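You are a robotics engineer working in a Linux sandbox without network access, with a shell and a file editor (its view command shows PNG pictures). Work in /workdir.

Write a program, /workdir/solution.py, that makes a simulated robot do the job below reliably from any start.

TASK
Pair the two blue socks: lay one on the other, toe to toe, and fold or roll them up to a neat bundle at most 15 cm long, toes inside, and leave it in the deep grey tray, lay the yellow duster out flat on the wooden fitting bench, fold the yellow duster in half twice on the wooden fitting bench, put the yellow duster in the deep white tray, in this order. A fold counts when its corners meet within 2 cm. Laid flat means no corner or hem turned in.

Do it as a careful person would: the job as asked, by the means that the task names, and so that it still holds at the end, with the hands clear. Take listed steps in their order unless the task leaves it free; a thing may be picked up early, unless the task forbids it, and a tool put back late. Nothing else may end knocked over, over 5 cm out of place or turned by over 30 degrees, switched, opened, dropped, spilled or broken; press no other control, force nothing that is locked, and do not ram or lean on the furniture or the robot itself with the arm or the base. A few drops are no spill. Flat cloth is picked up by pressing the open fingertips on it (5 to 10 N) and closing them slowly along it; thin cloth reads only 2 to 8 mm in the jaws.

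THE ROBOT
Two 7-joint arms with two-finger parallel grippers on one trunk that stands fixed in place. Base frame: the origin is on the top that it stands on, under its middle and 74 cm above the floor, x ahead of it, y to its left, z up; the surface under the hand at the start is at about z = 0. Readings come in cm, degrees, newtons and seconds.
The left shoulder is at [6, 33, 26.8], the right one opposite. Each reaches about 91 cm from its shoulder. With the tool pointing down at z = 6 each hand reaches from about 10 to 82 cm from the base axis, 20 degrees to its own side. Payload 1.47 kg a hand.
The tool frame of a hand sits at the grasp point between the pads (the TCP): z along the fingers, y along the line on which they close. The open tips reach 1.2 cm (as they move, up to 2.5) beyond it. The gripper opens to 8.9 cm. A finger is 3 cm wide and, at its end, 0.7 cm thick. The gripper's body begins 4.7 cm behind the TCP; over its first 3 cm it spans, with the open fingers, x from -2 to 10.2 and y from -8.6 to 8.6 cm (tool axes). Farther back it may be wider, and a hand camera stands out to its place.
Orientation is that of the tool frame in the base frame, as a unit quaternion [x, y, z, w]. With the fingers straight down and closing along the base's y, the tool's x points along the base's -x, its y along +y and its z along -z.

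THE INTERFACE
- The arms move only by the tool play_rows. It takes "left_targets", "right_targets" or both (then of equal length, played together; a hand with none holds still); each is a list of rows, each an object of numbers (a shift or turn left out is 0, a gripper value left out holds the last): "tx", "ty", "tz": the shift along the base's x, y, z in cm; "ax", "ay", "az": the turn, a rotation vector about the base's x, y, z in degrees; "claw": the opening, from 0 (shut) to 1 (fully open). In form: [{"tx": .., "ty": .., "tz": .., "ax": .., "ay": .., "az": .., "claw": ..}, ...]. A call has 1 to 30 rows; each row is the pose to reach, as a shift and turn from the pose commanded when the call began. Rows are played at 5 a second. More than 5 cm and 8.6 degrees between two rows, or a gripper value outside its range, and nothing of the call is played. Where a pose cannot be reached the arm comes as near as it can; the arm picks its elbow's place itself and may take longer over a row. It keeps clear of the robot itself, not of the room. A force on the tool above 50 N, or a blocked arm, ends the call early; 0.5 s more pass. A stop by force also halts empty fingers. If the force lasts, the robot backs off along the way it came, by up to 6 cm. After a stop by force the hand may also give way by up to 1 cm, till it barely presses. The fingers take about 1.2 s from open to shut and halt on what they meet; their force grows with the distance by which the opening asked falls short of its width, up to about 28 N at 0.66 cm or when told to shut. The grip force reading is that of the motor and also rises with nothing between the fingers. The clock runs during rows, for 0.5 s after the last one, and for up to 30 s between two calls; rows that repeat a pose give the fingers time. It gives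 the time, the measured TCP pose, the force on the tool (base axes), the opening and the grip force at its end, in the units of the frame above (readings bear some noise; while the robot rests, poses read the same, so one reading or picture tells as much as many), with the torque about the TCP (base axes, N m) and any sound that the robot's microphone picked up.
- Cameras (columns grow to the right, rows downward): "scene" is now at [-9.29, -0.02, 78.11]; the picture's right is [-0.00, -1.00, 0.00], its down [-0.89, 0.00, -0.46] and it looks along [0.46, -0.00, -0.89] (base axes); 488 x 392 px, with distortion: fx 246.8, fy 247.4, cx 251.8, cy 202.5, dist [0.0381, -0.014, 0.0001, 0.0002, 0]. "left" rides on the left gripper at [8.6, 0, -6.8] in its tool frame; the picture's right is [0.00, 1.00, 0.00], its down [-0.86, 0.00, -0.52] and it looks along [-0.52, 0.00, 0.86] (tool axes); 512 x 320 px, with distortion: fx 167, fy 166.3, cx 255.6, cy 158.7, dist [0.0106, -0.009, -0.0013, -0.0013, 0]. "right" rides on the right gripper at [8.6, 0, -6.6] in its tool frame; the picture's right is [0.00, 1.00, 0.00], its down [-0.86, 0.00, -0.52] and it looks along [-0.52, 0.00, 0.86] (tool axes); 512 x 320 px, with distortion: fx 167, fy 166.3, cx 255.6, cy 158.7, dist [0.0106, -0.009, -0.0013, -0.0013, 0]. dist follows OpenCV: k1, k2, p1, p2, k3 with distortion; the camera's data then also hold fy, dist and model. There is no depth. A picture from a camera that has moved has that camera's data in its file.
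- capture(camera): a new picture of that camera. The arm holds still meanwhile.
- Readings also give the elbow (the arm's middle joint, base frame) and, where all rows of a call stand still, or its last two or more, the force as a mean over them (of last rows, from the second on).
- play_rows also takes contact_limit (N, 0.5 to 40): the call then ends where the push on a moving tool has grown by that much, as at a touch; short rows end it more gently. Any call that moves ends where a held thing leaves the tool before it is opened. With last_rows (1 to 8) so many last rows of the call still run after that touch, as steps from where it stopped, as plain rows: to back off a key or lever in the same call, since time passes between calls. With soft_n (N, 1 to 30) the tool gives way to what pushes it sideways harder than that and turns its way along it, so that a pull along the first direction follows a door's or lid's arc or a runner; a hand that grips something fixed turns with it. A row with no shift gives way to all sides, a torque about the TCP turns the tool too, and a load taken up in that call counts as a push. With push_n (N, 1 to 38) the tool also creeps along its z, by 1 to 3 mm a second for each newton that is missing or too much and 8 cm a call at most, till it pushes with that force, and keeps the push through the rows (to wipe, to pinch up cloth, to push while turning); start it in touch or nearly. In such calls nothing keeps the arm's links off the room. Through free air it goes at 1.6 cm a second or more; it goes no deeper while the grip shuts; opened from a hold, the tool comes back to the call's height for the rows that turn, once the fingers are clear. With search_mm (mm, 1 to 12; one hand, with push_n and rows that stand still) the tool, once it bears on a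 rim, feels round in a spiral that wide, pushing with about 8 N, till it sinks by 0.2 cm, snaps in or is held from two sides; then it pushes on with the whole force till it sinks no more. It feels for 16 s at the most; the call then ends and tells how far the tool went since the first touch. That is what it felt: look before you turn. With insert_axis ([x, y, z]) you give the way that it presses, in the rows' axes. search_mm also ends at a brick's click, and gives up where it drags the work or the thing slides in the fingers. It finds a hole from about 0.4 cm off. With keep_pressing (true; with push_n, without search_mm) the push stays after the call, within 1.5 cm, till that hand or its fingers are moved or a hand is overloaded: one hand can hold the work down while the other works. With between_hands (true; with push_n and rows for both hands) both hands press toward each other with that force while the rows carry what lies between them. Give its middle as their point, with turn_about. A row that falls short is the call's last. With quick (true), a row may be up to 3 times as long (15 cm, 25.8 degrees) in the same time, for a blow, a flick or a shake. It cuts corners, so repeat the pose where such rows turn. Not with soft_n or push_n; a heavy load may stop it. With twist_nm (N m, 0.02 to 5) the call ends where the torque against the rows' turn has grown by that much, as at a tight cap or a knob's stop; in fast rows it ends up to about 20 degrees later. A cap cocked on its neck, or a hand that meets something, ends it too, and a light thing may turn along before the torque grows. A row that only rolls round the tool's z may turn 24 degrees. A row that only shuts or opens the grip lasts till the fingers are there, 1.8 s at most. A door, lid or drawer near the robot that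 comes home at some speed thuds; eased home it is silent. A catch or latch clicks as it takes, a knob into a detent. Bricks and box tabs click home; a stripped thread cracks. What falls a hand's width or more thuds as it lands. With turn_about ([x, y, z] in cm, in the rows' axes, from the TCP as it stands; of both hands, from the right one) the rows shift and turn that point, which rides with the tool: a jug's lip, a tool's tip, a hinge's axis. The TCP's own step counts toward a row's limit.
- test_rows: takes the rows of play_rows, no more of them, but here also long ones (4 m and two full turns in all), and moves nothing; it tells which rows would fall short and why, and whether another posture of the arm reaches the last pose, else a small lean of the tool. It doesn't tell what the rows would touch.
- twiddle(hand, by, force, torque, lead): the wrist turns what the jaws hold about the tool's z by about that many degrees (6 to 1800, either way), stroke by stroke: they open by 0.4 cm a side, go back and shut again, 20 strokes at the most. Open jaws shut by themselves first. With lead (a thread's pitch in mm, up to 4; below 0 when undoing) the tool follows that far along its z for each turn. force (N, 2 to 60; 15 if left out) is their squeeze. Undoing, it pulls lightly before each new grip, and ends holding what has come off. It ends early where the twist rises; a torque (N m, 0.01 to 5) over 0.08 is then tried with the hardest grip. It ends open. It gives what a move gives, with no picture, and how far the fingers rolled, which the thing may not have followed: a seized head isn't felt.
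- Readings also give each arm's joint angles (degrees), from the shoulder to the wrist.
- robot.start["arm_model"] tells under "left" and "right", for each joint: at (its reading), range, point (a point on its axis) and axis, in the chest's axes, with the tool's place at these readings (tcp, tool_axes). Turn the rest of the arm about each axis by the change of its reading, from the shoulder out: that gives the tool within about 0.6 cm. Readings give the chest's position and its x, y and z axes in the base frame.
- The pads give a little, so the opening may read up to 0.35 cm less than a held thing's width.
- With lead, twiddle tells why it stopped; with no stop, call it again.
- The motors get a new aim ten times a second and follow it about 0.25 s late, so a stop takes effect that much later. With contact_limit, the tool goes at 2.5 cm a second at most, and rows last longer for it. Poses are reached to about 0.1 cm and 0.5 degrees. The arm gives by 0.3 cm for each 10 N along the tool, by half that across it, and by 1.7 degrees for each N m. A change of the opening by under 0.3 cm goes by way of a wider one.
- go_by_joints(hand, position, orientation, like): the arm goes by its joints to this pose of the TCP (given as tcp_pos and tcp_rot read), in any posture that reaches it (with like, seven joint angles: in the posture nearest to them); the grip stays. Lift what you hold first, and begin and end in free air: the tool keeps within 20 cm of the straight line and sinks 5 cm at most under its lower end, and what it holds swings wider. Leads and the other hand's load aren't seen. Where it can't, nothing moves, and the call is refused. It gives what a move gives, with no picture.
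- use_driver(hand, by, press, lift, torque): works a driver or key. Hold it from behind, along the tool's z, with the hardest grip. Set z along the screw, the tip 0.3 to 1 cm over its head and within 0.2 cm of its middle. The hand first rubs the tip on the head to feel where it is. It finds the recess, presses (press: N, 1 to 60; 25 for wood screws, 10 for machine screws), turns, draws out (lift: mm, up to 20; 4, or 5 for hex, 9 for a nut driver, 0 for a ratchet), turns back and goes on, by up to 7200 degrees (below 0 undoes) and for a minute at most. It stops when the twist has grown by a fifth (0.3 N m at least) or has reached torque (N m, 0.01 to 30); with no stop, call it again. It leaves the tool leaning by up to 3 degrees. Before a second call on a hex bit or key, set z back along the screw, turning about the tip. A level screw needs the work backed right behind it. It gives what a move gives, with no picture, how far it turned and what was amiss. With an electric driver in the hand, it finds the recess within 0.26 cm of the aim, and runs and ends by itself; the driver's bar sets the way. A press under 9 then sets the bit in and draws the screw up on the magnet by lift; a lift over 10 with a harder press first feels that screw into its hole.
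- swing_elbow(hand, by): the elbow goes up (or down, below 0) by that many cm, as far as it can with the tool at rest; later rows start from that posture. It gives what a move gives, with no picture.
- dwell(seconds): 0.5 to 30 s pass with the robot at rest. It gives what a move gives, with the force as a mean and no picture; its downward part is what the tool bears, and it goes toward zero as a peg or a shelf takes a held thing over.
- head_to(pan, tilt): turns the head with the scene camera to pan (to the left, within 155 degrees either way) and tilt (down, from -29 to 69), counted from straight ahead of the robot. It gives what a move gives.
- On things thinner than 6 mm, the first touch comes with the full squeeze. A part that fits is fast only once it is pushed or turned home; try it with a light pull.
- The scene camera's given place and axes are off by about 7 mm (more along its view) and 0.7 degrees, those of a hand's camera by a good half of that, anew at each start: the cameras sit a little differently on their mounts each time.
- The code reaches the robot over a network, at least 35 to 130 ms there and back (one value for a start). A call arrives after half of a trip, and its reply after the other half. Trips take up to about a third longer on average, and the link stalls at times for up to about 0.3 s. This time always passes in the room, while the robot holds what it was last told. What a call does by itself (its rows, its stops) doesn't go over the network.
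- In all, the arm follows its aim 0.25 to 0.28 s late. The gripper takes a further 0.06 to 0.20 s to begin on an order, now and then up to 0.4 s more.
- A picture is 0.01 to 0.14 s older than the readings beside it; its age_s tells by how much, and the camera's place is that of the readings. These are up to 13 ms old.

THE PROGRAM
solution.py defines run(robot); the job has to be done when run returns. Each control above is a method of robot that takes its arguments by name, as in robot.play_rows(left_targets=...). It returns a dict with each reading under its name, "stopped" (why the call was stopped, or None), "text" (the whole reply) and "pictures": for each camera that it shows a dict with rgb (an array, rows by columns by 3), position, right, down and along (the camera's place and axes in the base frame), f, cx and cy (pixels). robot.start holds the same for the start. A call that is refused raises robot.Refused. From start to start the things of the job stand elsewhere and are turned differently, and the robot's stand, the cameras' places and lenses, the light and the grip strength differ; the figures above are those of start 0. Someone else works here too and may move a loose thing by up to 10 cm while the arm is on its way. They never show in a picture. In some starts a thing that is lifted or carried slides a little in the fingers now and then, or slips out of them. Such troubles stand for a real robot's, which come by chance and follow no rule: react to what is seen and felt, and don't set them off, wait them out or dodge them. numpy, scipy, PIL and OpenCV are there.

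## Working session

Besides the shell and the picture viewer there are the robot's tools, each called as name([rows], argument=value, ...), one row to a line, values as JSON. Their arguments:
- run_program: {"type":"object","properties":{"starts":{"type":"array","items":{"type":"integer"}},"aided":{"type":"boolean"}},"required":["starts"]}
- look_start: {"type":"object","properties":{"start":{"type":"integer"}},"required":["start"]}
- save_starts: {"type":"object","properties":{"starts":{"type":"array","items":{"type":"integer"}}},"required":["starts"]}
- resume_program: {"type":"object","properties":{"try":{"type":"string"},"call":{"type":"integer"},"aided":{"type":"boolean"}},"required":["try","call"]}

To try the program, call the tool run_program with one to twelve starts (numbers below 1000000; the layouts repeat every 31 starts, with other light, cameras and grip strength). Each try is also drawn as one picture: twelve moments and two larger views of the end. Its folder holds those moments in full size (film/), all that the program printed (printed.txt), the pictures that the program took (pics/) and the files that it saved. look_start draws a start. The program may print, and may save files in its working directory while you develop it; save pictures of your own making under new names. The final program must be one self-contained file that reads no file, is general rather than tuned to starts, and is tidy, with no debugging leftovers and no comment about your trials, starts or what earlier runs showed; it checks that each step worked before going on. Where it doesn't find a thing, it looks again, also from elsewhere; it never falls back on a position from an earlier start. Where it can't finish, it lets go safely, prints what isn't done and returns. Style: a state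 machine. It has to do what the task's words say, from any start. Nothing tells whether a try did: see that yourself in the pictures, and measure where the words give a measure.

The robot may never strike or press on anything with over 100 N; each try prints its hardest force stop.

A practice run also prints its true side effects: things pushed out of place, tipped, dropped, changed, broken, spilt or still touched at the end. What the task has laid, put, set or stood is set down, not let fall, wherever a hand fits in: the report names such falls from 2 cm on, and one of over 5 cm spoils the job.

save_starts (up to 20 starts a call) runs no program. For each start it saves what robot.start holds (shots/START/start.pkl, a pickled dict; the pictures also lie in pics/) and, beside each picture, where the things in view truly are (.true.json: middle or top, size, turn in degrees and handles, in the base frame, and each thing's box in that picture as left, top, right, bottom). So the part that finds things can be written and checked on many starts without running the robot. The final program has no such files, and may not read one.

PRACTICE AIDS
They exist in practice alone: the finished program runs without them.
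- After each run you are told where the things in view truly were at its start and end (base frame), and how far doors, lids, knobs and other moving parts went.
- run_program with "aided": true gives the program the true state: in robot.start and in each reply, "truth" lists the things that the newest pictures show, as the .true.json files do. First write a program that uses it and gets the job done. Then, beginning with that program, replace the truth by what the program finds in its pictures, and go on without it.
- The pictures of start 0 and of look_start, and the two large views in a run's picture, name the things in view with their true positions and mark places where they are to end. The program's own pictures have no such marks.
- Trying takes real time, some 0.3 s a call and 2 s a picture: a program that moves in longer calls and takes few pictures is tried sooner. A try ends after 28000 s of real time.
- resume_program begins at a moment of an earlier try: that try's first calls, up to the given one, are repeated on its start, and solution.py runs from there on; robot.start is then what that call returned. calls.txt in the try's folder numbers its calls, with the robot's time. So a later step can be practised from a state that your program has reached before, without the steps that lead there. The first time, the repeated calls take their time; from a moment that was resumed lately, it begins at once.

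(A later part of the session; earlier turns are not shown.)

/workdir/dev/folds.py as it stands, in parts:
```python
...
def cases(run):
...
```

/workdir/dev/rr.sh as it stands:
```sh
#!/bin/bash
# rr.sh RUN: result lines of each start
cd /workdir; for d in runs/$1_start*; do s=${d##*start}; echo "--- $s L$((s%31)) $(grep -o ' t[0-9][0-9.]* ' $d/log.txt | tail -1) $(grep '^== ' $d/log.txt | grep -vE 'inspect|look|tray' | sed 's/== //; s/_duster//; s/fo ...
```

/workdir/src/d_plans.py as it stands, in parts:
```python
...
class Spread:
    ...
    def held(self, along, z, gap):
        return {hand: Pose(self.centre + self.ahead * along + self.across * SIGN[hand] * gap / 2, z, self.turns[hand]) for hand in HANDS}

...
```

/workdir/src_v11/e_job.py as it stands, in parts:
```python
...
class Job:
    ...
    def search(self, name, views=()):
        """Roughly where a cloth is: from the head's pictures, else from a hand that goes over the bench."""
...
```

run_program(starts=[558,562,565,566,567,569,573,577,578,584,559,572], aided=true)

```text
start 558: the program ran to its end; ended at 301 s after 149 calls; force stops 0; side effects: none; picture: runs/039_start558/film.png
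truly, at the start (base frame, cm): blue sock middle [40.0, 58.7, 0.3], its own corners (two of the hem, then the upper outer ends) [[21.9, 63.0, 0.6], [39.3, 50.2, 0.2], [59.4, 60.1, 0.3], [55.6, 66.7, 0.6]], the middle of its top edge [37.2, 59.8, 0.2], 100% lying open; blue sock middle [40.0, 47.0, 0.3], its own corners (two of the hem, then the upper outer ends) [[21.9, 51.3, 0.6], [39.3, 38.5, 0.2], [59.4, 48.4, 0.3], [55.6, 55.0, 0.6]], the middle of its top edge [37.2, 48.1, 0.2], 100% lying open; yellow duster middle [56.2, 32.5, 1.9], its own corners [[65.4, 38.7, 1.5], [64.6, 28.0, 0.3], [45.4, 26.5, 0.5], [60.3, 42.5, 1.5]], 30% lying open; wooden fitting bench top [34.5, -0.5, 0.0], turned -90.0 degrees; deep white tray top [25.4, 9.8, 0.4], turned -34.0 degrees; deep white tray middle [25.4, 9.8, 2.3], turned -34.0 degrees; deep grey tray middle [7.2, 54.9, 2.3], turned -92.0 degrees
truly, at the end (base frame, cm): deep grey tray top [7.2, 54.9, 0.4], turned -92.0 degrees; blue sock middle [40.0, 58.7, 0.3], its own corners (two of the hem, then the upper outer ends) [[21.9, 63.0, 0.6], [39.3, 50.2, 0.2], [59.4, 60.1, 0.3], [55.6, 66.7, 0.6]], the middle of its top edge [37.2, 59.8, 0.2], 100% lying open; blue sock middle [40.0, 47.0, 0.3], its own corners (two of the hem, then the upper outer ends) [[21.9, 51.3, 0.6], [39.3, 38.5, 0.2], [59.4, 48.4, 0.3], [55.6, 55.0, 0.6]], the middle of its top edge [37.2, 48.1, 0.2], 100% lying open; yellow duster middle [47.1, -14.2, 1.4], its own corners [[54.6, -8.3, 0.3], [50.7, -6.1, 2.3], [51.0, -5.5, 0.7], [51.8, -6.1, 0.3]], 28% lying open; wooden fitting bench top [34.5, -0.5, 0.0], turned -90.0 degrees; deep white tray top [25.4, 9.8, 0.4], turned -34.0 degrees; deep grey tray middle [7.2, 54.9, 2.3], turned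 -92.0 degrees; deep white tray middle [25.4, 9.8, 2.3], turned -34.0 degrees
Not done: putting it in the white tray.

start 562: the program ran to its end; ended at 277 s after 143 calls; force stops 0; side effects: none; picture: runs/039_start562/film.png
truly, at the start (base frame, cm): blue sock middle [40.0, 58.7, 0.3], its own corners (two of the hem, then the upper outer ends) [[21.9, 63.0, 0.6], [39.3, 50.2, 0.2], [59.4, 60.1, 0.3], [55.6, 66.7, 0.6]], the middle of its top edge [37.2, 59.8, 0.2], 100% lying open; blue sock middle [40.0, 47.0, 0.3], its own corners (two of the hem, then the upper outer ends) [[21.9, 51.3, 0.6], [39.3, 38.5, 0.2], [59.4, 48.4, 0.3], [55.6, 55.0, 0.6]], the middle of its top edge [37.2, 48.1, 0.2], 100% lying open; yellow duster middle [56.2, 32.5, 1.9], its own corners [[65.4, 38.7, 1.5], [64.6, 28.0, 0.3], [45.4, 26.5, 0.5], [60.3, 42.5, 1.5]], 30% lying open; wooden fitting bench top [34.5, -0.5, 0.0], turned -90.0 degrees; deep white tray top [21.3, 16.4, 0.4], turned 8.0 degrees; deep white tray middle [21.3, 16.4, 2.3], turned 8.0 degrees; deep grey tray middle [7.8, 52.7, 2.3], turned -171.0 degrees
truly, at the end (base frame, cm): blue sock middle [40.0, 58.7, 0.3], its own corners (two of the hem, then the upper outer ends) [[21.9, 63.0, 0.6], [39.3, 50.2, 0.2], [59.4, 60.1, 0.3], [55.6, 66.7, 0.6]], the middle of its top edge [37.2, 59.8, 0.2], 100% lying open; blue sock middle [40.0, 47.0, 0.3], its own corners (two of the hem, then the upper outer ends) [[21.9, 51.3, 0.6], [39.3, 38.5, 0.2], [59.4, 48.4, 0.3], [55.6, 55.0, 0.6]], the middle of its top edge [37.2, 48.1, 0.2], 100% lying open; yellow duster middle [38.8, -30.9, 1.3], its own corners [[39.0, -40.3, 0.3], [37.4, -39.7, 0.8], [35.3, -39.0, 0.3], [37.2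, -39.8, 1.5]], 28% lying open; wooden fitting bench top [34.5, -0.5, 0.0], turned -90.0 degrees; deep white tray top [21.3, 16.4, 0.4], turned 8.0 degrees; deep grey tray middle [7.8, 52.7, 2.3], turned -171.0 degrees; deep white tray middle [21.3, 16.4, 2.3], turned 8.0 degrees
Not done: putting it in the white tray.

start 565: the program ran to its end; ended at 334 s after 170 calls; force stops 0; side effects: none; picture: runs/039_start565/film.png
truly, at the start (base frame, cm): blue sock middle [40.0, 58.6, 0.3], its own corners (two of the hem, then the upper outer ends) [[21.9, 63.0, 0.6], [39.4, 50.2, 0.2], [59.4, 60.1, 0.3], [55.7, 66.7, 0.6]], the middle of its top edge [37.2, 59.8, 0.2], 100% lying open; blue sock middle [40.0, 46.9, 0.3], its own corners (two of the hem, then the upper outer ends) [[21.9, 51.3, 0.6], [39.4, 38.5, 0.2], [59.4, 48.4, 0.3], [55.7, 55.0, 0.6]], the middle of its top edge [37.2, 48.1, 0.2], 100% lying open; yellow duster middle [56.2, 32.4, 1.9], its own corners [[65.4, 38.7, 1.5], [64.7, 28.0, 0.3], [45.4, 26.5, 0.5], [60.3, 42.5, 1.5]], 30% lying open; wooden fitting bench top [34.5, -0.5, 0.0], turned -90.0 degrees; deep white tray top [16.5, 13.0, 0.4], turned 88.0 degrees; deep grey tray middle [11.6, 51.8, 2.3], turned -89.0 degrees; deep white tray middle [16.5, 13.0, 2.3], turned 88.0 degrees
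truly, at the end (base frame, cm): blue sock middle [40.0, 58.6, 0.3], its own corners (two of the hem, then the upper outer ends) [[21.9, 63.0, 0.6], [39.4, 50.2, 0.2], [59.4, 60.1, 0.3], [55.7, 66.7, 0.6]], the middle of its top edge [37.2, 59.8, 0.2], 100% lying open; blue sock middle [40.0, 46.9, 0.3], its own corners (two of the hem, then the upper outer ends) [[21.9, 51.3, 0.6], [39.4, 38.5, 0.2], [59.4, 48.4, 0.3], [55.7, 55.0, 0.6]], the middle of its top edge [37.2, 48.1, 0.2], 100% lying open; yellow duster middle [52.1, 6.9, 1.2], its own corners [[59.2, 13.1, 0.8], [57.8, 7.0, 0.3], [58.5, 12.8, 1.9], [58.1, 14.6, 1.5]], 30% lying open; wooden fitting bench top [34.5, -0.5, 0.0], turned -90.0 degrees; deep white tray top [16.5, 13.0, 0.4], turned 88.0 degrees; deep grey tray middle [11.6, 51.8, 2.3], turned -89.0 degrees
Not done: putting it in the white tray.

start 566: the program ran to its end; ended at 275 s after 144 calls; force stops 0; side effects: none; picture: runs/039_start566/film.png
truly, at the start (base frame, cm): blue sock middle [40.0, 58.6, 0.3], its own corners (two of the hem, then the upper outer ends) [[21.9, 63.0, 0.6], [39.4, 50.2, 0.2], [59.4, 60.1, 0.3], [55.7, 66.7, 0.6]], the middle of its top edge [37.2, 59.8, 0.2], 100% lying open; blue sock middle [40.0, 46.9, 0.3], its own corners (two of the hem, then the upper outer ends) [[21.9, 51.3, 0.6], [39.4, 38.5, 0.2], [59.4, 48.4, 0.3], [55.7, 55.0, 0.6]], the middle of its top edge [37.2, 48.1, 0.2], 100% lying open; yellow duster middle [56.2, 32.4, 1.9], its own corners [[65.4, 38.7, 1.5], [64.7, 28.0, 0.3], [45.4, 26.5, 0.5], [60.3, 42.5, 1.5]], 30% lying open; wooden fitting bench top [34.5, -0.5, 0.0], turned -90.0 degrees; deep white tray top [23.7, 15.4, 0.4], turned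 -98.0 degrees; deep white tray middle [23.7, 15.4, 2.3], turned -98.0 degrees; deep grey tray middle [9.8, 53.5, 2.3], turned -98.0 degrees
truly, at the end (base frame, cm): deep grey tray top [9.8, 53.5, 0.4], turned -98.0 degrees; blue sock middle [40.0, 58.6, 0.3], its own corners (two of the hem, then the upper outer ends) [[21.9, 63.0, 0.6], [39.4, 50.2, 0.2], [59.4, 60.1, 0.3], [55.7, 66.7, 0.6]], the middle of its top edge [37.2, 59.8, 0.2], 100% lying open; blue sock middle [40.0, 46.9, 0.3], its own corners (two of the hem, then the upper outer ends) [[21.9, 51.3, 0.6], [39.4, 38.5, 0.2], [59.4, 48.4, 0.3], [55.7, 55.0, 0.6]], the middle of its top edge [37.2, 48.1, 0.2], 100% lying open; yellow duster middle [40.0, -31.2, 1.3], its own corners [[41.2, -40.5, 0.3], [38.6, -40.3, 0.3], [36.1, -40.0, 0.3], [39.1, -40.2, 1.2]], 28% lying open; wooden fitting bench top [34.5, -0.5, 0.0], turned -90.0 degrees; deep white tray top [23.7, 15.4, 0.4], turned -98.0 degrees; deep grey tray middle [9.8, 53.5, 2.3], turned -98.0 degrees; deep white tray middle [23.7, 15.4, 2.3], turned -98.0 degrees
Not done: putting it in the white tray.

start 567: the program ran to its end; ended at 212 s after 110 calls; force stops 0; side effects: none; picture: runs/039_start567/film.png
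truly, at the start (base frame, cm): blue sock middle [40.0, 58.6, 0.3], its own corners (two of the hem, then the upper outer ends) [[21.9, 63.0, 0.6], [39.4, 50.2, 0.2], [59.4, 60.1, 0.3], [55.7, 66.7, 0.6]], the middle of its top edge [37.2, 59.8, 0.2], 100% lying open; blue sock middle [40.0, 46.9, 0.3], its own corners (two of the hem, then the upper outer ends) [[21.9, 51.3, 0.6], [39.4, 38.5, 0.2], [59.4, 48.4, 0.3], [55.7, 55.0, 0.6]], the middle of its top edge [37.2, 48.1, 0.2], 100% lying open; yellow duster middle [56.2, 32.4, 1.9], its own corners [[65.4, 38.7, 1.5], [64.7, 28.0, 0.3], [45.4, 26.5, 0.5], [60.3, 42.5, 1.5]], 30% lying open; wooden fitting bench top [34.5, -0.5, 0.0], turned -90.0 degrees; deep white tray top [24.0, 18.1, 0.4], turned -77.0 degrees; deep white tray middle [24.0, 18.1, 2.3], turned -77.0 degrees; deep grey tray middle [8.5, 52.5, 2.3], turned -78.0 degrees
truly, at the end (base frame, cm): blue sock middle [40.0, 58.6, 0.3], its own corners (two of the hem, then the upper outer ends) [[21.9, 63.0, 0.6], [39.4, 50.2, 0.2], [59.4, 60.1, 0.3], [55.7, 66.7, 0.6]], the middle of its top edge [37.2, 59.8, 0.2], 100% lying open; blue sock middle [40.0, 46.9, 0.3], its own corners (two of the hem, then the upper outer ends) [[21.9, 51.3, 0.6], [39.4, 38.5, 0.2], [59.4, 48.4, 0.3], [55.7, 55.0, 0.6]], the middle of its top edge [37.2, 48.1, 0.2], 100% lying open; yellow duster middle [39.0, -30.2, 1.1], its own corners [[40.1, -41.5, 0.3], [37.8, -39.4, 0.5], [28.7, -32.1, 0.7], [39.3, -40.3, 1.1]], 35% lying open; wooden fitting bench top [34.5, -0.5, 0.0], turned -90.0 degrees; deep white tray top [24.0, 18.1, 0.4], turned -77.0 degrees; deep grey tray middle [8.5, 52.5, 2.3], turned -78.0 degrees; deep white tray middle [24.0, 18.1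, 2.3], turned -77.0 degrees
Not done: putting it in the white tray.

start 569: the program ran to its end; ended at 331 s after 167 calls; force stops 0; side effects: none; picture: runs/039_start569/film.png
truly, at the start (base frame, cm): blue sock middle [40.0, 58.7, 0.3], its own corners (two of the hem, then the upper outer ends) [[21.9, 63.0, 0.6], [39.3, 50.2, 0.2], [59.4, 60.1, 0.3], [55.6, 66.7, 0.6]], the middle of its top edge [37.2, 59.8, 0.2], 100% lying open; blue sock middle [40.0, 47.0, 0.3], its own corners (two of the hem, then the upper outer ends) [[21.9, 51.3, 0.6], [39.3, 38.5, 0.2], [59.4, 48.4, 0.3], [55.6, 55.0, 0.6]], the middle of its top edge [37.2, 48.1, 0.2], 100% lying open; yellow duster middle [56.2, 32.5, 1.9], its own corners [[65.4, 38.7, 1.5], [64.6, 28.0, 0.3], [45.4, 26.5, 0.5], [60.3, 42.5, 1.5]], 30% lying open; wooden fitting bench top [34.5, -0.5, 0.0], turned -90.0 degrees; deep white tray top [22.3, 17.4, 0.4], turned -98.0 degrees; deep white tray middle [22.3, 17.4, 2.3], turned -98.0 degrees; deep grey tray middle [8.3, 51.4, 2.3], turned -90.0 degrees
truly, at the end (base frame, cm): blue sock middle [40.0, 58.7, 0.3], its own corners (two of the hem, then the upper outer ends) [[21.9, 63.0, 0.6], [39.3, 50.2, 0.2], [59.4, 60.1, 0.3], [55.6, 66.7, 0.6]], the middle of its top edge [37.2, 59.8, 0.2], 100% lying open; blue sock middle [40.0, 47.0, 0.3], its own corners (two of the hem, then the upper outer ends) [[21.9, 51.3, 0.6], [39.3, 38.5, 0.2], [59.4, 48.4, 0.3], [55.6, 55.0, 0.6]], the middle of its top edge [37.2, 48.1, 0.2], 100% lying open; yellow duster middle [51.0, -23.1, 1.2], its own corners [[60.1, -27.0, 0.3], [59.9, -25.0, 2.6], [59.9, -21.8, 0.3], [60.6, -23.2, 0.3]], 29% lying open; wooden fitting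 bench top [34.5, -0.5, 0.0], turned -90.0 degrees; deep white tray top [22.3, 17.4, 0.4], turned -98.0 degrees; deep grey tray middle [8.3, 51.4, 2.3], turned -90.0 degrees; deep white tray middle [22.3, 17.4, 2.3], turned -98.0 degrees
Not done: putting it in the white tray.

start 573: the program ran to its end; ended at 320 s after 162 calls; force stops 0; side effects: none; picture: runs/039_start573/film.png
truly, at the start (base frame, cm): blue sock middle [40.0, 58.7, 0.3], its own corners (two of the hem, then the upper outer ends) [[21.9, 63.0, 0.6], [39.3, 50.2, 0.2], [59.4, 60.1, 0.3], [55.6, 66.7, 0.6]], the middle of its top edge [37.2, 59.8, 0.2], 100% lying open; blue sock middle [40.0, 47.0, 0.3], its own corners (two of the hem, then the upper outer ends) [[21.9, 51.3, 0.6], [39.3, 38.5, 0.2], [59.4, 48.4, 0.3], [55.6, 55.0, 0.6]], the middle of its top edge [37.2, 48.1, 0.2], 100% lying open; yellow duster middle [56.2, 32.5, 1.9], its own corners [[65.4, 38.7, 1.5], [64.6, 28.0, 0.3], [45.4, 26.5, 0.5], [60.3, 42.5, 1.5]], 30% lying open; wooden fitting bench top [34.5, -0.5, 0.0], turned -90.0 degrees; deep white tray top [28.8, 19.9, 0.4], turned -138.0 degrees; deep white tray middle [28.8, 19.9, 2.3], turned -138.0 degrees; deep grey tray middle [8.9, 53.7, 2.3], turned -94.0 degrees
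truly, at the end (base frame, cm): deep grey tray top [8.9, 53.7, 0.4], turned -94.0 degrees; blue sock middle [40.0, 58.7, 0.3], its own corners (two of the hem, then the upper outer ends) [[21.9, 63.0, 0.6], [39.3, 50.2, 0.2], [59.4, 60.1, 0.3], [55.6, 66.7, 0.6]], the middle of its top edge [37.2, 59.8, 0.2], 100% lying open; blue sock middle [40.0, 47.0, 0.3], its own corners (two of the hem, then the upper outer ends) [[21.9, 51.3, 0.5], [39.3, 38.5, 0.2], [59.4, 48.4, 0.2], [55.6, 55.0, 0.6]], the middle of its top edge [37.2, 48.1, 0.2], 100% lying open; yellow duster middle [50.9, -23.1, 1.2], its own corners [[60.3, -26.4, 0.5], [58.6, -26.1, 2.1], [59.5, -24.6, 0.3], [60.5, -25.6, 0.3]], 27% lying open; wooden fitting bench top [34.5, -0.5, 0.0], turned -90.0 degrees; deep white tray top [28.8, 19.9, 0.4], turned -138.0 degrees; deep grey tray middle [8.9, 53.7, 2.3], turned -94.0 degrees; deep white tray middle [28.8, 19.9, 2.3], turned -138.0 degrees
Not done: putting it in the white tray.

start 577: the program ran to its end; ended at 284 s after 144 calls; force stops 0; side effects: none; picture: runs/039_start577/film.png
truly, at the start (base frame, cm): blue sock middle [40.0, 58.6, 0.3], its own corners (two of the hem, then the upper outer ends) [[21.9, 63.0, 0.6], [39.4, 50.2, 0.2], [59.4, 60.1, 0.3], [55.7, 66.7, 0.6]], the middle of its top edge [37.2, 59.8, 0.2], 100% lying open; blue sock middle [40.0, 46.9, 0.3], its own corners (two of the hem, then the upper outer ends) [[21.9, 51.3, 0.6], [39.4, 38.5, 0.2], [59.4, 48.4, 0.3], [55.7, 55.0, 0.6]], the middle of its top edge [37.2, 48.1, 0.2], 100% lying open; yellow duster middle [56.2, 32.4, 1.9], its own corners [[65.4, 38.7, 1.5], [64.7, 28.0, 0.3], [45.4, 26.5, 0.5], [60.3, 42.5, 1.5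]], 30% lying open; wooden fitting bench top [34.5, -0.5, 0.0], turned -90.0 degrees; deep white tray top [30.3, 21.4, 0.4], turned -123.0 degrees; deep white tray middle [30.3, 21.4, 2.3], turned -123.0 degrees; deep grey tray middle [6.7, 53.6, 2.3], turned -86.0 degrees
truly, at the end (base frame, cm): blue sock middle [40.0, 58.6, 0.3], its own corners (two of the hem, then the upper outer ends) [[21.9, 63.0, 0.6], [39.4, 50.2, 0.2], [59.4, 60.1, 0.3], [55.7, 66.7, 0.6]], the middle of its top edge [37.2, 59.8, 0.2], 100% lying open; blue sock middle [40.0, 46.9, 0.3], its own corners (two of the hem, then the upper outer ends) [[21.9, 51.3, 0.6], [39.4, 38.5, 0.2], [59.4, 48.4, 0.3], [55.7, 55.0, 0.6]], the middle of its top edge [37.2, 48.1, 0.2], 100% lying open; yellow duster middle [38.4, -30.2, 1.3], its own corners [[36.5, -40.6, 0.3], [35.4, -39.2, 0.3], [35.0, -35.3, 0.3], [35.3, -39.2, 1.4]], 29% lying open; wooden fitting bench top [34.5, -0.5, 0.0], turned -90.0 degrees; deep white tray top [30.3, 21.4, 0.4], turned -123.0 degrees; deep grey tray middle [6.7, 53.6, 2.3], turned -86.0 degrees; deep white tray middle [30.3, 21.4, 2.3], turned -123.0 degrees
Not done: putting it in the white tray.

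start 578: the program ran to its end; ended at 282 s after 144 calls; force stops 0; side effects: none; picture: runs/039_start578/film.png
truly, at the start (base frame, cm): blue sock middle [40.0, 58.6, 0.3], its own corners (two of the hem, then the upper outer ends) [[21.9, 63.0, 0.6], [39.4, 50.2, 0.2], [59.4, 60.1, 0.3], [55.7, 66.7, 0.6]], the middle of its top edge [37.2, 59.8, 0.2], 100% lying open; blue sock middle [40.0, 46.9, 0.3], its own corners (two of the hem, then the upper outer ends) [[21.9, 51.3, 0.6], [39.4, 38.5, 0.2], [59.4, 48.4, 0.3], [55.7, 55.0, 0.6]], the middle of its top edge [37.2, 48.1, 0.2], 100% lying open; yellow duster middle [56.2, 32.4, 1.9], its own corners [[65.4, 38.7, 1.5], [64.7, 28.0, 0.3], [45.4, 26.5, 0.5], [60.3, 42.5, 1.5]], 30% lying open; wooden fitting bench top [34.5, -0.5, 0.0], turned -90.0 degrees; deep white tray top [18.0, 14.5, 0.4], turned 97.0 degrees; deep white tray middle [18.0, 14.5, 2.3], turned 97.0 degrees; deep grey tray middle [7.3, 52.1, 2.3], turned -81.0 degrees
truly, at the end (base frame, cm): blue sock middle [40.0, 58.6, 0.3], its own corners (two of the hem, then the upper outer ends) [[21.9, 63.0, 0.6], [39.4, 50.2, 0.2], [59.4, 60.1, 0.3], [55.7, 66.7, 0.6]], the middle of its top edge [37.2, 59.8, 0.2], 100% lying open; blue sock middle [40.0, 46.9, 0.3], its own corners (two of the hem, then the upper outer ends) [[21.9, 51.3, 0.6], [39.4, 38.5, 0.2], [59.4, 48.4, 0.3], [55.7, 55.0, 0.6]], the middle of its top edge [37.2, 48.1, 0.2], 100% lying open; yellow duster middle [40.1, -32.1, 1.3], its own corners [[39.6, -42.3, 0.3], [37.4, -40.6, 0.9], [36.3, -40.0, 0.3], [37.9, -41.3, 1.3]], 29% lying open; wooden fitting bench top [34.5, -0.5, 0.0], turned -90.0 degrees; deep white tray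 top [18.0, 14.5, 0.4], turned 97.0 degrees; deep grey tray middle [7.3, 52.1, 2.3], turned -81.0 degrees
Not done: putting it in the white tray.

start 584: the program ran to its end; ended at 277 s after 143 calls; force stops 0; side effects: none; picture: runs/039_start584/film.png
truly, at the start (base frame, cm): blue sock middle [40.0, 58.7, 0.3], its own corners (two of the hem, then the upper outer ends) [[21.9, 63.0, 0.6], [39.3, 50.2, 0.2], [59.4, 60.1, 0.3], [55.6, 66.7, 0.6]], the middle of its top edge [37.2, 59.8, 0.2], 100% lying open; blue sock middle [40.0, 47.0, 0.3], its own corners (two of the hem, then the upper outer ends) [[21.9, 51.3, 0.6], [39.3, 38.5, 0.2], [59.4, 48.4, 0.3], [55.6, 55.0, 0.6]], the middle of its top edge [37.2, 48.1, 0.2], 100% lying open; yellow duster middle [56.2, 32.5, 1.9], its own corners [[65.4, 38.7, 1.5], [64.6, 28.0, 0.3], [45.4, 26.5, 0.5], [60.3, 42.5, 1.5]], 30% lying open; wooden fitting bench top [34.5, -0.5, 0.0], turned -90.0 degrees; deep white tray top [24.3, 13.0, 0.4], turned 130.0 degrees; deep white tray middle [24.3, 13.0, 2.3], turned 130.0 degrees; deep grey tray middle [9.2, 50.0, 2.3], turned 179.0 degrees
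truly, at the end (base frame, cm): blue sock middle [40.0, 58.7, 0.3], its own corners (two of the hem, then the upper outer ends) [[21.9, 63.0, 0.6], [39.3, 50.2, 0.2], [59.4, 60.1, 0.3], [55.6, 66.7, 0.6]], the middle of its top edge [37.2, 59.8, 0.2], 100% lying open; blue sock middle [40.0, 47.0, 0.3], its own corners (two of the hem, then the upper outer ends) [[21.9, 51.3, 0.6], [39.3, 38.5, 0.2], [59.4, 48.4, 0.3], [55.6, 55.0, 0.6]], the middle of its top edge [37.2, 48.1, 0.2], 100% lying open; yellow duster middle [38.3, -32.0, 1.2], its own corners [[39.6, -41.4, 1.1], [37.5, -41.9, 0.6], [35.9, -41.2, 0.3], [38.1, -40.4, 2.4]], 29% lying open; wooden fitting bench top [34.5, -0.5, 0.0], turned -90.0 degrees; deep white tray top [24.3, 13.0, 0.4], turned 130.0 degrees; deep grey tray middle [9.2, 50.0, 2.3], turned 179.0 degrees
Not done: putting it in the white tray.

start 559: the program ran to its end; ended at 294 s after 143 calls; force stops 0; side effects: none; picture: runs/039_start559/film.png
truly, at the start (base frame, cm): deep grey tray top [11.0, 69.5, 0.4], turned -88.0 degrees; blue sock middle [40.0, 78.6, 0.3], its own corners (two of the hem, then the upper outer ends) [[21.9, 83.0, 0.6], [39.4, 70.2, 0.2], [59.4, 80.1, 0.3], [55.7, 86.7, 0.6]], the middle of its top edge [37.2, 79.8, 0.2], 100% lying open; blue sock middle [40.0, 66.9, 0.3], its own corners (two of the hem, then the upper outer ends) [[21.9, 71.3, 0.6], [39.4, 58.5, 0.2], [59.4, 68.4, 0.3], [55.7, 75.0, 0.6]], the middle of its top edge [37.2, 68.1, 0.2], 100% lying open; yellow duster middle [56.2, 52.4, 1.9], its own corners [[65.4, 58.7, 1.5], [64.7, 48.0, 0.3], [45.4, 46.5, 0.5], [60.3, 62.5, 1.5]], 30% lying open; wooden fitting bench top [34.5, 19.5, 0.0],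 turned -90.0 degrees; deep white tray top [30.2, 33.6, 0.4], turned 82.0 degrees; deep white tray middle [30.2, 33.6, 2.3], turned 82.0 degrees
truly, at the end (base frame, cm): deep grey tray top [11.0, 69.5, 0.4], turned -88.0 degrees; blue sock middle [40.0, 66.9, 0.3], its own corners (two of the hem, then the upper outer ends) [[21.9, 71.3, 0.6], [39.4, 58.5, 0.2], [59.4, 68.4, 0.3], [55.7, 75.0, 0.6]], the middle of its top edge [37.2, 68.1, 0.2], 100% lying open; yellow duster middle [49.9, -12.9, 1.3], its own corners [[54.7, -20.0, 2.6], [58.2, -17.8, 0.9], [56.6, -20.4, 0.7], [53.9, -21.4, 1.4]], 29% lying open; wooden fitting bench top [34.5, 19.5, 0.0], turned -90.0 degrees; deep white tray top [30.2, 33.6, 0.4], turned 82.0 degrees; deep grey tray middle [11.0, 69.5, 2.3], turned -88.0 degrees; deep white tray middle [30.2, 33.6, 2.3], turned 82.0 degrees
Not done: putting it in the white tray.

start 572: the program ran to its end; ended at 322 s after 165 calls; force stops 0; side effects: none; picture: runs/039_start572/film.png
truly, at the start (base frame, cm): blue sock middle [40.0, 78.6, 0.3], its own corners (two of the hem, then the upper outer ends) [[21.9, 83.0, 0.6], [39.4, 70.2, 0.2], [59.4, 80.1, 0.3], [55.7, 86.7, 0.6]], the middle of its top edge [37.2, 79.8, 0.2], 100% lying open; blue sock middle [40.0, 66.9, 0.3], its own corners (two of the hem, then the upper outer ends) [[21.9, 71.3, 0.6], [39.4, 58.5, 0.2], [59.4, 68.4, 0.3], [55.7, 75.0, 0.6]], the middle of its top edge [37.2, 68.1, 0.2], 100% lying open; yellow duster middle [56.2, 52.4, 1.9], its own corners [[65.4, 58.7, 1.5], [64.7, 48.0, 0.3], [45.4, 46.5, 0.5], [60.3, 62.5, 1.5]], 30% lying open; wooden fitting bench top [34.5, 19.5, 0.0], turned -90.0 degrees; deep white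 tray top [26.2, 43.5, 0.4], turned -78.0 degrees; deep white tray middle [26.2, 43.5, 2.3], turned -78.0 degrees
truly, at the end (base frame, cm): deep grey tray top [8.4, 72.0, 0.4], turned -92.0 degrees; blue sock middle [40.0, 78.6, 0.3], its own corners (two of the hem, then the upper outer ends) [[21.9, 83.0, 0.6], [39.4, 70.2, 0.2], [59.4, 80.1, 0.3], [55.7, 86.7, 0.6]], the middle of its top edge [37.2, 79.8, 0.2], 100% lying open; blue sock middle [40.0, 66.9, 0.3], its own corners (two of the hem, then the upper outer ends) [[21.9, 71.3, 0.6], [39.4, 58.5, 0.2], [59.4, 68.4, 0.3], [55.7, 75.0, 0.6]], the middle of its top edge [37.2, 68.1, 0.2], 100% lying open; yellow duster middle [60.1, 4.5, 1.3], its own corners [[67.3, -0.2, 2.1], [67.6, -1.8, 0.3], [67.1, -2.5, 1.1], [65.0, -3.4, 2.1]], 27% lying open; wooden fitting bench top [34.5, 19.5, 0.0], turned -90.0 degrees; deep white tray top [26.2, 43.5, 0.4], turned -78.0 degrees; deep white tray middle [26.2, 43.5, 2.3], turned -78.0 degrees; deep grey tray middle [8.4, 72.0, 2.3], turned -92.0 degrees
Not done: putting it in the white tray.
```

```bash
cd /workdir; dev/rr.sh 039 | cut -c1-130; python dev/stages.py 039
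```

```text
--- 558 L0  t300.5  drag spread half quarter testO testK testO testA 
R f2 S m1.9 u 1.3,1.8,1.2 v -0.8,-0.7,-0.9 z 0.3,0.5,1.4,2.4 top 3.9 size 15.2,15.5 area 228
R TO b6.5 lead4 lean0 m1.9 u 1.4,1.7,1.5 v -0.6,-0.8,-0.4 z 0.3,0.3,0.8,2.4 top 3.1 size 15.2,15.4 area 224
R TK b6.5 lead4 lean0 m4.3 u 2.5,3.1,2.2 v -3.5,-2.6,-1.9 z 0.3,0.3,1.4,2.8 top 3.1 size 15.1,16.9 area 233
R TO b6.5 lead4 lean0 m4.3 u 3.5,3.5,2.7 v -2.3,-2.6,-1.6 z 0.3,0.3,1.1,2.4 top 2.9 size 15.5,16.6 area 232
R TA b5.5 lead4 lean0 m4.6 u 2.7,3.5,2.9 v -2.3,-3.0,-3.4 z 0.3,0.3,0.7,2.3 top 4.6 size 15.4,17.2 area 232
--- 559 L1  t294.2  drag spread half quarter testO testK testO testB 
R f2 S m1.8 u 1.3,1.0,-0.0 v 0.2,-0.7,-1.0 z 0.4,1.0,2.0,2.4 top 3.4 size 15.4,16.2 area 229
R TO b8.0 lead4 lean0 m2.2 u 1.7,1.8,0.6 v 1.5,0.5,0.8 z 0.3,0.4,1.2,2.2 top 2.9 size 15.8,15.8 area 229
R TK b6.5 lead7 lean0 m6.3 u 2.4,3.8,2.2 v -2.0,-5.1,-4.5 z 0.7,0.4,1.1,2.2 top 3.4 size 16.1,19.2 area 254
R TO b5.0 lead4 lean0 m6.5 u 2.9,4.9,3.2 v -1.1,-4.2,-4.0 z 0.9,0.8,1.3,2.5 top 3.3 size 16.6,18.3 area 248
R TB b5.5 lead4 lean0 m5.6 u 2.7,3.9,2.4 v -1.4,-4.0,-3.3 z 0.9,0.7,1.4,2.6 top 3.5 size 16.1,18.1 area 245
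--- 562 L4  t277.3  drag spread half quarter testK testO testA testO 
R f2 S m1.3 u 0.5,1.1,0.0 v -0.2,-0.6,-0.6 z 0.3,1.1,1.4,2.1 top 4.1 size 15.3,15.4 area 223
R TK b6.5 lead4 lean0 m3.1 u 1.7,2.5,0.8 v -1.3,-1.8,-0.9 z 0.3,1.1,1.3,1.9 top 3.8 size 15.4,15.8 area 230
R TO b6.5 lead4 lean0 m4.1 u 2.2,3.3,1.5 v -1.3,-2.4,-1.2 z 0.3,0.9,0.8,1.5 top 3.1 size 15.9,16.2 area 232
R TA b5.5 lead4 lean0 m3.2 u 1.3,2.9,1.3 v -1.0,-1.4,-0.9 z 0.3,0.7,0.6,1.8 top 3.9 size 15.8,16.1 area 237
R TO b5.0 lead4 lean0 m3.9 u 1.8,3.2,1.8 v -1.3,-2.2,-1.1 z 0.3,0.8,0.3,1.5 top 3.5 size 16.0,16.1 area 236
--- 565 L7  t334.3  drag spread spread half quarter testO testO testK testB 
R f2 L m1.9 u 1.0,1.6,-0.1 v 0.2,-0.6,-1.2 z 0.3,0.9,1.9,2.2 top 3.6 size 16.7,15.1 area 227
R TO b5.0 lead4 lean0 m2.6 u 1.6,2.2,0.5 v -0.1,-1.3,-1.6 z 0.7,1.4,2.4,2.7 top 3.0 size 16.9,15.1 area 232
R TO b8.0 lead4 lean0 m3.3 u 2.2,3.1,1.5 v 0.1,-1.1,-0.7 z 0.4,0.5,1.4,2.0 top 2.9 size 17.1,15.0 area 229
R TK b6.5 lead7 lean0 m4.9 u 2.9,3.9,1.9 v -2.2,-3.1,-2.5 z 0.7,0.7,1.7,2.0 top 4.0 size 17.1,16.7 area 245
R TB b5.5 lead4 lean0 m7.6 u 6.2,7.6,5.8 v 0.8,-0.4,0.1 z 0.3,0.8,1.5,1.9 top 2.9 size 17.8,17.1 area 250
--- 566 L8  t275.3  drag spread half quarter testO testA testO testK 
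R f2 S m2.3 u 0.6,1.9,0.2 v -0.2,-1.2,-0.5 z 0.3,1.0,1.1,1.9 top 3.6 size 15.7,15.5 area 232
R TO b8.0 lead4 lean0 m2.9 u 1.1,2.4,0.5 v -0.3,-1.6,-0.3 z 0.3,0.6,1.0,1.4 top 3.2 size 15.9,15.7 area 230
R TA b7.3 lead4 lean0 m2.2 u 0.2,1.9,0.2 v 0.2,-1.2,-0.1 z 0.3,0.8,0.8,1.6 top 3.9 size 15.5,15.5 area 223
R TO b6.5 lead4 lean0 m3.0 u 0.4,1.9,0.4 v -0.3,-2.3,-0.9 z 0.3,0.8,0.3,1.5 top 3.3 size 15.4,16.1 area 228
R TK b6.5 lead7 lean0 m5.1 u 1.8,3.5,2.0 v -1.8,-3.8,-2.3 z 0.3,0.3,0.3,1.2 top 3.4 size 15.9,17.6 area 241
--- 567 L9  t211.6  drag spread half quarter testA testO 
R f2 S m3.3 u 1.0,3.2,2.1 v 0.4,-0.2,-1.7 z 0.3,0.7,0.6,1.8 top 3.6 size 15.8,16.2 area 240
R TA b5.5 lead4 lean0 m4.3 u 1.3,4.3,2.9 v 0.5,0.2,-0.7 z 0.3,0.5,0.3,1.4 top 2.9 size 16.1,15.6 area 240
R TO b6.5 lead4 lean0 m14.8 u 11.4,14.4,13.0 v -2.6,-3.1,-3.2 z 0.7,0.5,0.3,1.1 top 3.0 size 20.9,17.1 area 280
--- 569 L11  t330.5  drag spread spread half quarter testK testO testO testA 
R f2 L m1.6 u 0.6,1.4,0.1 v 0.1,-0.7,-1.3 z 0.3,0.9,1.3,2.6 top 4.5 size 16.5,14.9 area 232
R TK b6.5 lead7 lean0 m3.0 u 0.4,2.3,0.9 v -0.0,-1.9,-1.4 z 0.3,1.2,0.9,2.8 top 3.2 size 16.3,15.6 area 231
R TO b5.0 lead4 lean0 m3.5 u 0.4,2.1,1.0 v -0.3,-2.9,-1.8 z 0.3,0.9,0.6,2.8 top 2.9 size 16.3,15.8 area 231
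R TO b6.5 lead4 lean0 m3.9 u 0.8,2.4,1.0 v -0.1,-3.1,-2.1 z 0.4,0.7,0.6,2.8 top 3.0 size 16.5,16.0 area 233
R TA b7.3 lead4 lean0 m5.2 u 1.5,4.2,2.5 v -0.3,-3.1,-2.0 z 0.3,0.3,0.3,2.6 top 3.0 size 17.1,16.2 area 240
--- 572 L14  t321.8  drag spread spread half quarter testK testO testO testA 
R f2 S m2.5 u 1.0,2.5,0.5 v -0.0,-0.5,-0.8 z 0.3,0.8,1.2,2.1 top 3.3 size 16.1,15.5 area 235
R TK b6.5 lead4 lean0 m3.2 u 1.2,2.6,-0.3 v -2.0,-1.8,-1.1 z 0.4,0.9,1.7,2.3 top 4.3 size 15.9,15.4 area 228
R TO b6.5 lead4 lean0 m4.6 u 2.1,3.4,1.0 v -1.5,-3.1,-1.6 z 0.3,1.1,2.6,2.5 top 3.4 size 16.5,16.5 area 238
R TO b6.5 lead4 lean0 m4.8 u 2.0,3.7,1.1 v -1.7,-3.1,-1.4 z 0.3,0.9,2.3,2.4 top 3.2 size 16.6,16.5 area 237
R TA b5.5 lead4 lean0 m3.9 u 0.7,1.7,-1.6 v -0.5,-2.5,-0.4 z 0.3,1.1,2.1,2.1 top 3.3 size 16.0,16.1 area 229
--- 573 L15  t319.5  drag drag spread spread half quarter testO testO testA 
SETBACK the left hand holds nothing
R f2 L m2.4 u 1.1,1.5,0.8 v -0.2,-0.3,-2.2 z 0.3,0.8,1.4,2.4 top 4.1 size 16.2,14.9 area 227
R TO b6.5 lead4 lean0 m3.0 u 1.2,1.5,1.4 v -0.6,-1.0,-2.6 z 0.3,0.3,0.8,2.5 top 3.1 size 16.0,15.1 area 222
R TO b6.5 lead4 lean0 m3.4 u 1.3,1.7,1.5 v -0.5,-1.4,-3.0 z 0.3,0.3,0.9,2.4 top 3.0 size 15.7,15.6 area 224
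R TA b7.3 lead4 lean0 m2.0 u 1.4,2.0,0.8 v 0.3,-0.2,-1.5 z 0.3,0.3,0.5,2.1 top 4.1 size 16.4,15.0 area 227
--- 577 L19  t283.5  drag spread half quarter testO testK testO testB 
R f2 S m1.6 u 0.5,1.5,0.0 v -0.1,-0.5,-0.6 z 0.3,1.0,1.4,2.1 top 4.0 size 15.5,15.3 area 229
R TO b5.0 lead4 lean0 m2.7 u 1.4,2.6,1.0 v -0.1,-0.6,-0.5 z 0.6,1.2,1.8,2.4 top 3.0 size 15.8,15.8 area 233
R TK b6.5 lead4 lean0 m5.0 u 2.7,4.5,3.1 v -0.8,-2.1,-1.7 z 0.7,0.6,0.9,1.8 top 3.4 size 16.0,16.7 area 234
R TO b8.0 lead4 lean0 m4.1 u 2.2,3.8,2.6 v -0.3,-1.3,-0.8 z 0.4,0.3,0.3,1.6 top 3.2 size 16.0,15.9 area 230
R TB b5.5 lead4 lean0 m5.5 u 3.6,5.4,3.5 v 1.6,1.3,1.7 z 0.3,0.3,0.3,1.4 top 3.9 size 17.1,15.4 area 238
--- 578 L20  t281.8  drag spread half quarter testA testO testO testK 
R f2 S m3.0 u 0.7,3.0,1.2 v 0.2,-0.4,0.0 z 0.3,0.9,0.6,1.7 top 3.1 size 16.0,15.4 area 237
R TA b7.3 lead4 lean0 m4.7 u 0.9,4.7,2.7 v 0.1,-0.4,0.3 z 0.3,0.6,0.3,1.0 top 3.6 size 16.0,15.6 area 236
R TO b8.0 lead4 lean0 m4.3 u 1.3,4.3,2.5 v 0.1,-0.3,0.8 z 0.3,0.7,0.3,1.0 top 2.9 size 16.4,15.7 area 244
R TO b6.5 lead4 lean0 m4.3 u 1.4,4.2,2.3 v -0.0,-0.8,0.2 z 0.3,0.7,0.3,1.1 top 3.5 size 16.3,15.7 area 236
R TK b6.5 lead7 lean0 m4.0 u 1.1,3.7,2.0 v -0.6,-1.6,-0.7 z 0.3,0.9,0.3,1.3 top 3.4 size 16.2,15.8 area 238
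--- 584 L26  t276.9  drag spread half quarter testO testA testK testO 
R f2 S m1.9 u 0.8,1.9,0.4 v 0.5,-0.4,-1.0 z 0.3,0.9,1.6,2.3 top 4.2 size 15.5,16.0 area 235
R TO b6.5 lead4 lean0 m2.3 u 0.8,2.1,0.6 v 0.3,-0.9,-0.9 z 0.3,0.6,1.1,2.3 top 3.0 size 15.5,16.1 area 232
R TA b5.5 lead4 lean0 m2.8 u 1.2,2.4,0.8 v -0.4,-1.5,-2.0 z 0.3,0.4,1.1,2.2 top 3.2 size 15.7,16.4 area 232
R TK b6.5 lead7 lean0 m3.6 u 1.6,2.8,1.0 v -0.5,-2.1,-1.8 z 0.3,0.4,1.0,2.1 top 3.0 size 15.9,16.7 area 236
R TO b5.0 lead4 lean0 m3.7 u 1.6,2.8,1.0 v -0.6,-2.4,-2.1 z 0.3,0.6,1.1,2.4 top 3.0 size 15.9,16.7 area 239
558 S F1  1.1 -0.8 -1.6  0.8 | F2 u 1.3  1.8  1.2 v-0.8 -0.6 -0.9 z 0.3  0.5  1.4  2.4 m1.9
559 S F1  1.3  0.0 -1.5  0.5 | F2 u 1.3  1.0 -0.0 v 0.2 -0.7 -1.0 z 0.4  1.0  2.0  2.4 m1.8
562 S F1  0.4 -0.7 -0.6 -0.0 | F2 u 0.5  1.1  0.1 v-0.1 -0.5 -0.6 z 0.3  1.1  1.4  2.1 m1.3
565 L F1  1.0  0.2 -1.4  0.7 | F2 u 1.0  1.6 -0.2 v 0.2 -0.7 -1.2 z 0.3  0.9  1.9  2.2 m1.9
566 S F1  0.6 -0.6 -0.8 -0.2 | F2 u 0.6  2.0  0.2 v-0.1 -1.1 -0.5 z 0.3  1.0  1.1  1.9 m2.3
567 S F1  1.0  0.2 -1.1  1.7 | F2 u 1.1  3.2  2.1 v 0.4 -0.3 -1.7 z 0.3  0.7  0.6  1.8 m3.3
569 L F1  0.6  0.0 -1.4  1.2 | F2 u 0.6  1.4  0.2 v 0.2 -0.6 -1.3 z 0.3  0.9  1.3  2.6 m1.6
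572 S F1  1.0 -0.1 -0.8  0.4 | F2 u 1.0  2.5  0.5 v 0.0 -0.5 -0.8 z 0.3  0.8  1.2  2.1 m2.5
573 L F1  1.1 -0.2 -1.5  1.4 | F2 u 1.1  1.5  0.8 v-0.2 -0.3 -2.2 z 0.3  0.8  1.4  2.4 m2.4
577 S F1  0.6 -0.1 -0.9  0.3 | F2 u 0.6  1.5  0.1 v-0.1 -0.3 -0.6 z 0.3  1.0  1.4  2.1 m1.6
578 S F1  0.6 -0.0 -1.1  0.6 | F2 u 0.7  3.0  1.2 v 0.2 -0.3  0.1 z 0.3  0.9  0.6  1.7 m3.0
584 S F1  0.9  0.5 -1.1  0.7 | F2 u 0.8  1.9  0.5 v 0.6 -0.2 -0.9 z 0.3  0.9  1.6  2.3 m1.9
```

```bash
cd /workdir && cat > dev/budget.py <<'E'
exec(open('/workdir/dev/folds.py').read().split("if __name__")[0])
f=lambda a:' '.join('%5.1f'%x for x in np.ravel(a)); rows=[]
for run in sys.argv[1:]:
    for d,kind,o,A,c0,c1,c2,var,B,i in cases(run):
        L=B[i][2].split('\n'); k=[n for n,l in enumerate(L) if l.startswith('HELD')][0]
        pos=lambda l:np.array(ast.literal_eval(re.search(r' [lr] (\[[^\]]*\])',l).group(1)))
        P=[pos(l) for l in L[k:] if 'play_rows' in l]; held=pos(L[k-1]); rel=P[-3]; hand=re.search(r' ([lr]) \[',L[k-1]).group(1)
        touch=[pos(l) for l in L[:k] if 'as much as' in l][-1]
        F=ast.literal_eval(re.search(r' F(\[[^\]]*\])',L[k-1]).group(1))
        g4=(held[:2]-c1[o[3],:2])@A; g3=(held[:2]-c1[o[2],:2])@A; r1=(rel[:2]-c1[o[0],:2])@A; e4=(c2[o[3],:2]-rel[:2])@A; e3=(c2[o[2],:2]-rel[:2])@A; mv=(c2[o[0],:2]-c1[o[0],:2])@A
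        t4=(c2[o[3],:2]-c2[o[0],:2])@A; t3=(c2[o[2],:2]-c2[o[0],:2])@A
        print(d[-3:],kind,hand,'grip-L4',f(g4),'-L3',f(g3),'| rel-L1',f(r1),'| L4-rel',f(e4),'L3-rel',f(e3),'| slip4',f([e4[0]-g4[0],e4[1]+g4[1]]),'slip3',f([e3[0]-g3[0],e3[1]+g3[1]]),'L1mv',f(mv),'| L4',f(t4),'L3',f(t3),'z%.2f'%touch[2],L[k][5:9],'F%.0f'%F[2],len(P))
E
python dev/budget.py 038 039
```

```text
527 S r grip-L4   5.2  -7.2 -L3   3.5  -8.1 | rel-L1  -2.9  -7.4 | L4-rel   4.6   8.7 L3-rel   4.5   8.6 | slip4  -0.6   1.5 slip3   1.0   0.6 L1mv   0.0   0.0 | L4   1.8   1.4 L3   1.7   1.3 z2.31 1.58 F8 3
529 S r grip-L4   4.8  -7.8 -L3   4.0  -6.5 | rel-L1  -4.0  -6.9 | L4-rel   4.9   9.2 L3-rel   7.1   6.8 | slip4   0.0   1.4 slip3   3.1   0.4 L1mv   0.0   0.0 | L4   0.9   2.2 L3   3.1  -0.1 z2.34 0.86 F9 3
531 S r grip-L4   5.7  -8.1 -L3   4.6  -8.0 | rel-L1  -3.5  -7.3 | L4-rel   3.6   9.7 L3-rel   5.3   9.3 | slip4  -2.1   1.7 slip3   0.7   1.3 L1mv  -0.5  -0.2 | L4   0.6   2.6 L3   2.3   2.2 z2.30 0.92 F12 3
534 S r grip-L4   5.5  -7.2 -L3   4.6  -7.6 | rel-L1  -3.4  -7.4 | L4-rel   4.0   8.8 L3-rel   5.0   9.0 | slip4  -1.5   1.6 slip3   0.4   1.5 L1mv   0.0   0.0 | L4   0.6   1.4 L3   1.6   1.6 z2.32 0.85 F8 3
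535 S r grip-L4   5.5  -7.8 -L3   4.6  -8.1 | rel-L1  -3.1  -6.7 | L4-rel   3.6   9.6 L3-rel   5.3   9.6 | slip4  -1.9   1.8 slip3   0.8   1.5 L1mv  -0.6  -0.2 | L4   1.0   3.1 L3   2.8   3.1 z2.32 1.0 F11 3
536 S r grip-L4   5.4  -7.8 -L3   4.3  -8.2 | rel-L1  -3.5  -7.0 | L4-rel   3.8   9.5 L3-rel   5.2   9.3 | slip4  -1.6   1.7 slip3   0.9   1.1 L1mv  -0.2  -0.1 | L4   0.5   2.6 L3   1.9   2.5 z2.29 0.99 F12 3
538 L r grip-L4   5.5  -6.6 -L3   4.2  -7.4 | rel-L1  -3.7  -6.9 | L4-rel   5.3   8.3 L3-rel   5.5   8.6 | slip4  -0.2   1.7 slip3   1.3   1.2 L1mv   0.1   0.0 | L4   1.5   1.4 L3   1.7   1.6 z2.33 1.01 F13 3
540 S l grip-L4   5.2  -7.9 -L3   4.1  -8.1 | rel-L1  -3.1  -7.3 | L4-rel   4.0   8.0 L3-rel   5.8   8.2 | slip4  -1.2   0.1 slip3   1.7   0.1 L1mv  -0.2  -0.0 | L4   1.1   0.8 L3   2.9   0.9 z2.35 0.97 F7 3
542 S r grip-L4   5.1  -7.8 -L3   4.4  -8.1 | rel-L1  -3.6  -7.4 | L4-rel   5.1   8.7 L3-rel   6.4   8.6 | slip4  -0.0   0.9 slip3   2.1   0.4 L1mv  -0.1   0.1 | L4   1.6   1.2 L3   2.9   1.1 z2.33 1.69 F10 3
546 S r grip-L4   5.1  -8.1 -L3   4.1  -8.3 | rel-L1  -3.6  -6.9 | L4-rel   2.9   8.9 L3-rel   4.3   9.1 | slip4  -2.2   0.8 slip3   0.3   0.8 L1mv  -0.1  -0.1 | L4  -0.6   2.1 L3   0.8   2.3 z2.31 1.26 F9 3
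547 S r grip-L4   5.2  -8.1 -L3   4.2  -8.4 | rel-L1  -3.3  -7.0 | L4-rel   4.5   9.1 L3-rel   6.0   8.9 | slip4  -0.7   1.0 slip3   1.7   0.5 L1mv  -0.1  -0.2 | L4   1.4   2.3 L3   2.8   2.1 z2.31 0.89 F13 3
553 S r grip-L4   5.4  -7.4 -L3   4.2  -8.3 | rel-L1  -3.1  -6.3 | L4-rel   4.1   8.8 L3-rel   6.0   9.0 | slip4  -1.3   1.4 slip3   1.7   0.7 L1mv   0.1  -0.1 | L4   0.9   2.6 L3   2.8   2.8 z2.31 0.88 F12 3
558 S r grip-L4   5.1  -7.3 -L3   3.5  -8.1 | rel-L1  -4.4  -8.9 | L4-rel   5.5   8.1 L3-rel   6.1   8.4 | slip4   0.4   0.8 slip3   2.6   0.3 L1mv  -0.1   0.1 | L4   1.2  -0.9 L3   1.8  -0.6 z2.28 1.44 F8 3
559 S l grip-L4   5.4  -7.8 -L3   3.9  -8.2 | rel-L1  -4.0  -8.7 | L4-rel   4.1   7.7 L3-rel   5.1   8.0 | slip4  -1.4  -0.0 slip3   1.2  -0.2 L1mv   0.1   0.0 | L4  -0.0  -1.0 L3   1.0  -0.7 z2.38 1.3 F8 3
562 S r grip-L4   5.1  -8.2 -L3   4.4  -8.2 | rel-L1  -4.8  -9.0 | L4-rel   4.8   8.4 L3-rel   5.8   8.4 | slip4  -0.3   0.2 slip3   1.4   0.3 L1mv  -0.1  -0.1 | L4   0.1  -0.6 L3   1.1  -0.5 z2.36 1.47 F11 3
565 L r grip-L4   5.3  -6.8 -L3   3.9  -7.5 | rel-L1  -5.0  -7.5 | L4-rel   4.7   6.2 L3-rel   6.5   6.7 | slip4  -0.6  -0.6 slip3   2.6  -0.8 L1mv  -0.1  -0.1 | L4  -0.2  -1.2 L3   1.6  -0.7 z2.32 0.86 F9 3
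566 S r grip-L4   5.2  -8.3 -L3   4.4  -8.1 | rel-L1  -4.7  -9.2 | L4-rel   4.9   8.6 L3-rel   6.6   8.0 | slip4  -0.3   0.4 slip3   2.2  -0.1 L1mv  -0.1  -0.1 | L4   0.2  -0.5 L3   2.0  -1.1 z2.31 1.64 F7 3
567 S r grip-L4   4.7  -7.1 -L3   3.6  -8.8 | rel-L1  -4.9  -8.2 | L4-rel   6.5   6.2 L3-rel   7.7   7.7 | slip4   1.8  -0.8 slip3   4.1  -1.1 L1mv  -0.5  -0.2 | L4   2.1  -1.7 L3   3.2  -0.3 z2.33 0.97 F9 3
569 L r grip-L4   5.6  -6.2 -L3   4.2  -7.4 | rel-L1  -5.2  -7.8 | L4-rel   5.2   6.8 L3-rel   6.5   7.4 | slip4  -0.4   0.6 slip3   2.3   0.0 L1mv  -0.1   0.2 | L4   0.2  -1.3 L3   1.4  -0.6 z2.29 1.03 F12 3
572 S l grip-L4   5.4  -7.5 -L3   4.6  -7.9 | rel-L1  -4.1  -8.7 | L4-rel   4.4   7.9 L3-rel   6.4   8.2 | slip4  -1.1   0.4 slip3   1.7   0.3 L1mv  -0.2   0.0 | L4   0.5  -0.8 L3   2.5  -0.5 z2.33 0.88 F7 3
573 L r grip-L4   5.2  -6.4 -L3   3.7  -7.7 | rel-L1  -4.8  -8.1 | L4-rel   5.5   5.8 L3-rel   6.2   7.8 | slip4   0.2  -0.6 slip3   2.5   0.0 L1mv  -0.1  -0.0 | L4   0.8  -2.2 L3   1.5  -0.3 z2.35 0.94 F10 3
577 S r grip-L4   5.5  -7.8 -L3   4.6  -8.1 | rel-L1  -4.5  -8.8 | L4-rel   4.5   8.3 L3-rel   5.9   8.6 | slip4  -1.0   0.5 slip3   1.3   0.4 L1mv  -0.1   0.1 | L4   0.1  -0.6 L3   1.5  -0.3 z2.32 1.61 F10 3
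578 S r grip-L4   5.4  -7.6 -L3   4.2  -8.2 | rel-L1  -4.5  -8.8 | L4-rel   5.5   8.7 L3-rel   7.3   8.3 | slip4   0.1   1.1 slip3   3.1   0.0 L1mv  -0.2  -0.2 | L4   1.2   0.1 L3   3.0  -0.3 z2.34 0.92 F12 3
584 S r grip-L4   5.4  -7.3 -L3   4.3  -8.1 | rel-L1  -4.6  -8.5 | L4-rel   4.8   7.8 L3-rel   6.3   8.5 | slip4  -0.5   0.4 slip3   2.0   0.4 L1mv  -0.3   0.2 | L4   0.5  -0.9 L3   1.9  -0.2 z2.31 1.31 F12 3
```

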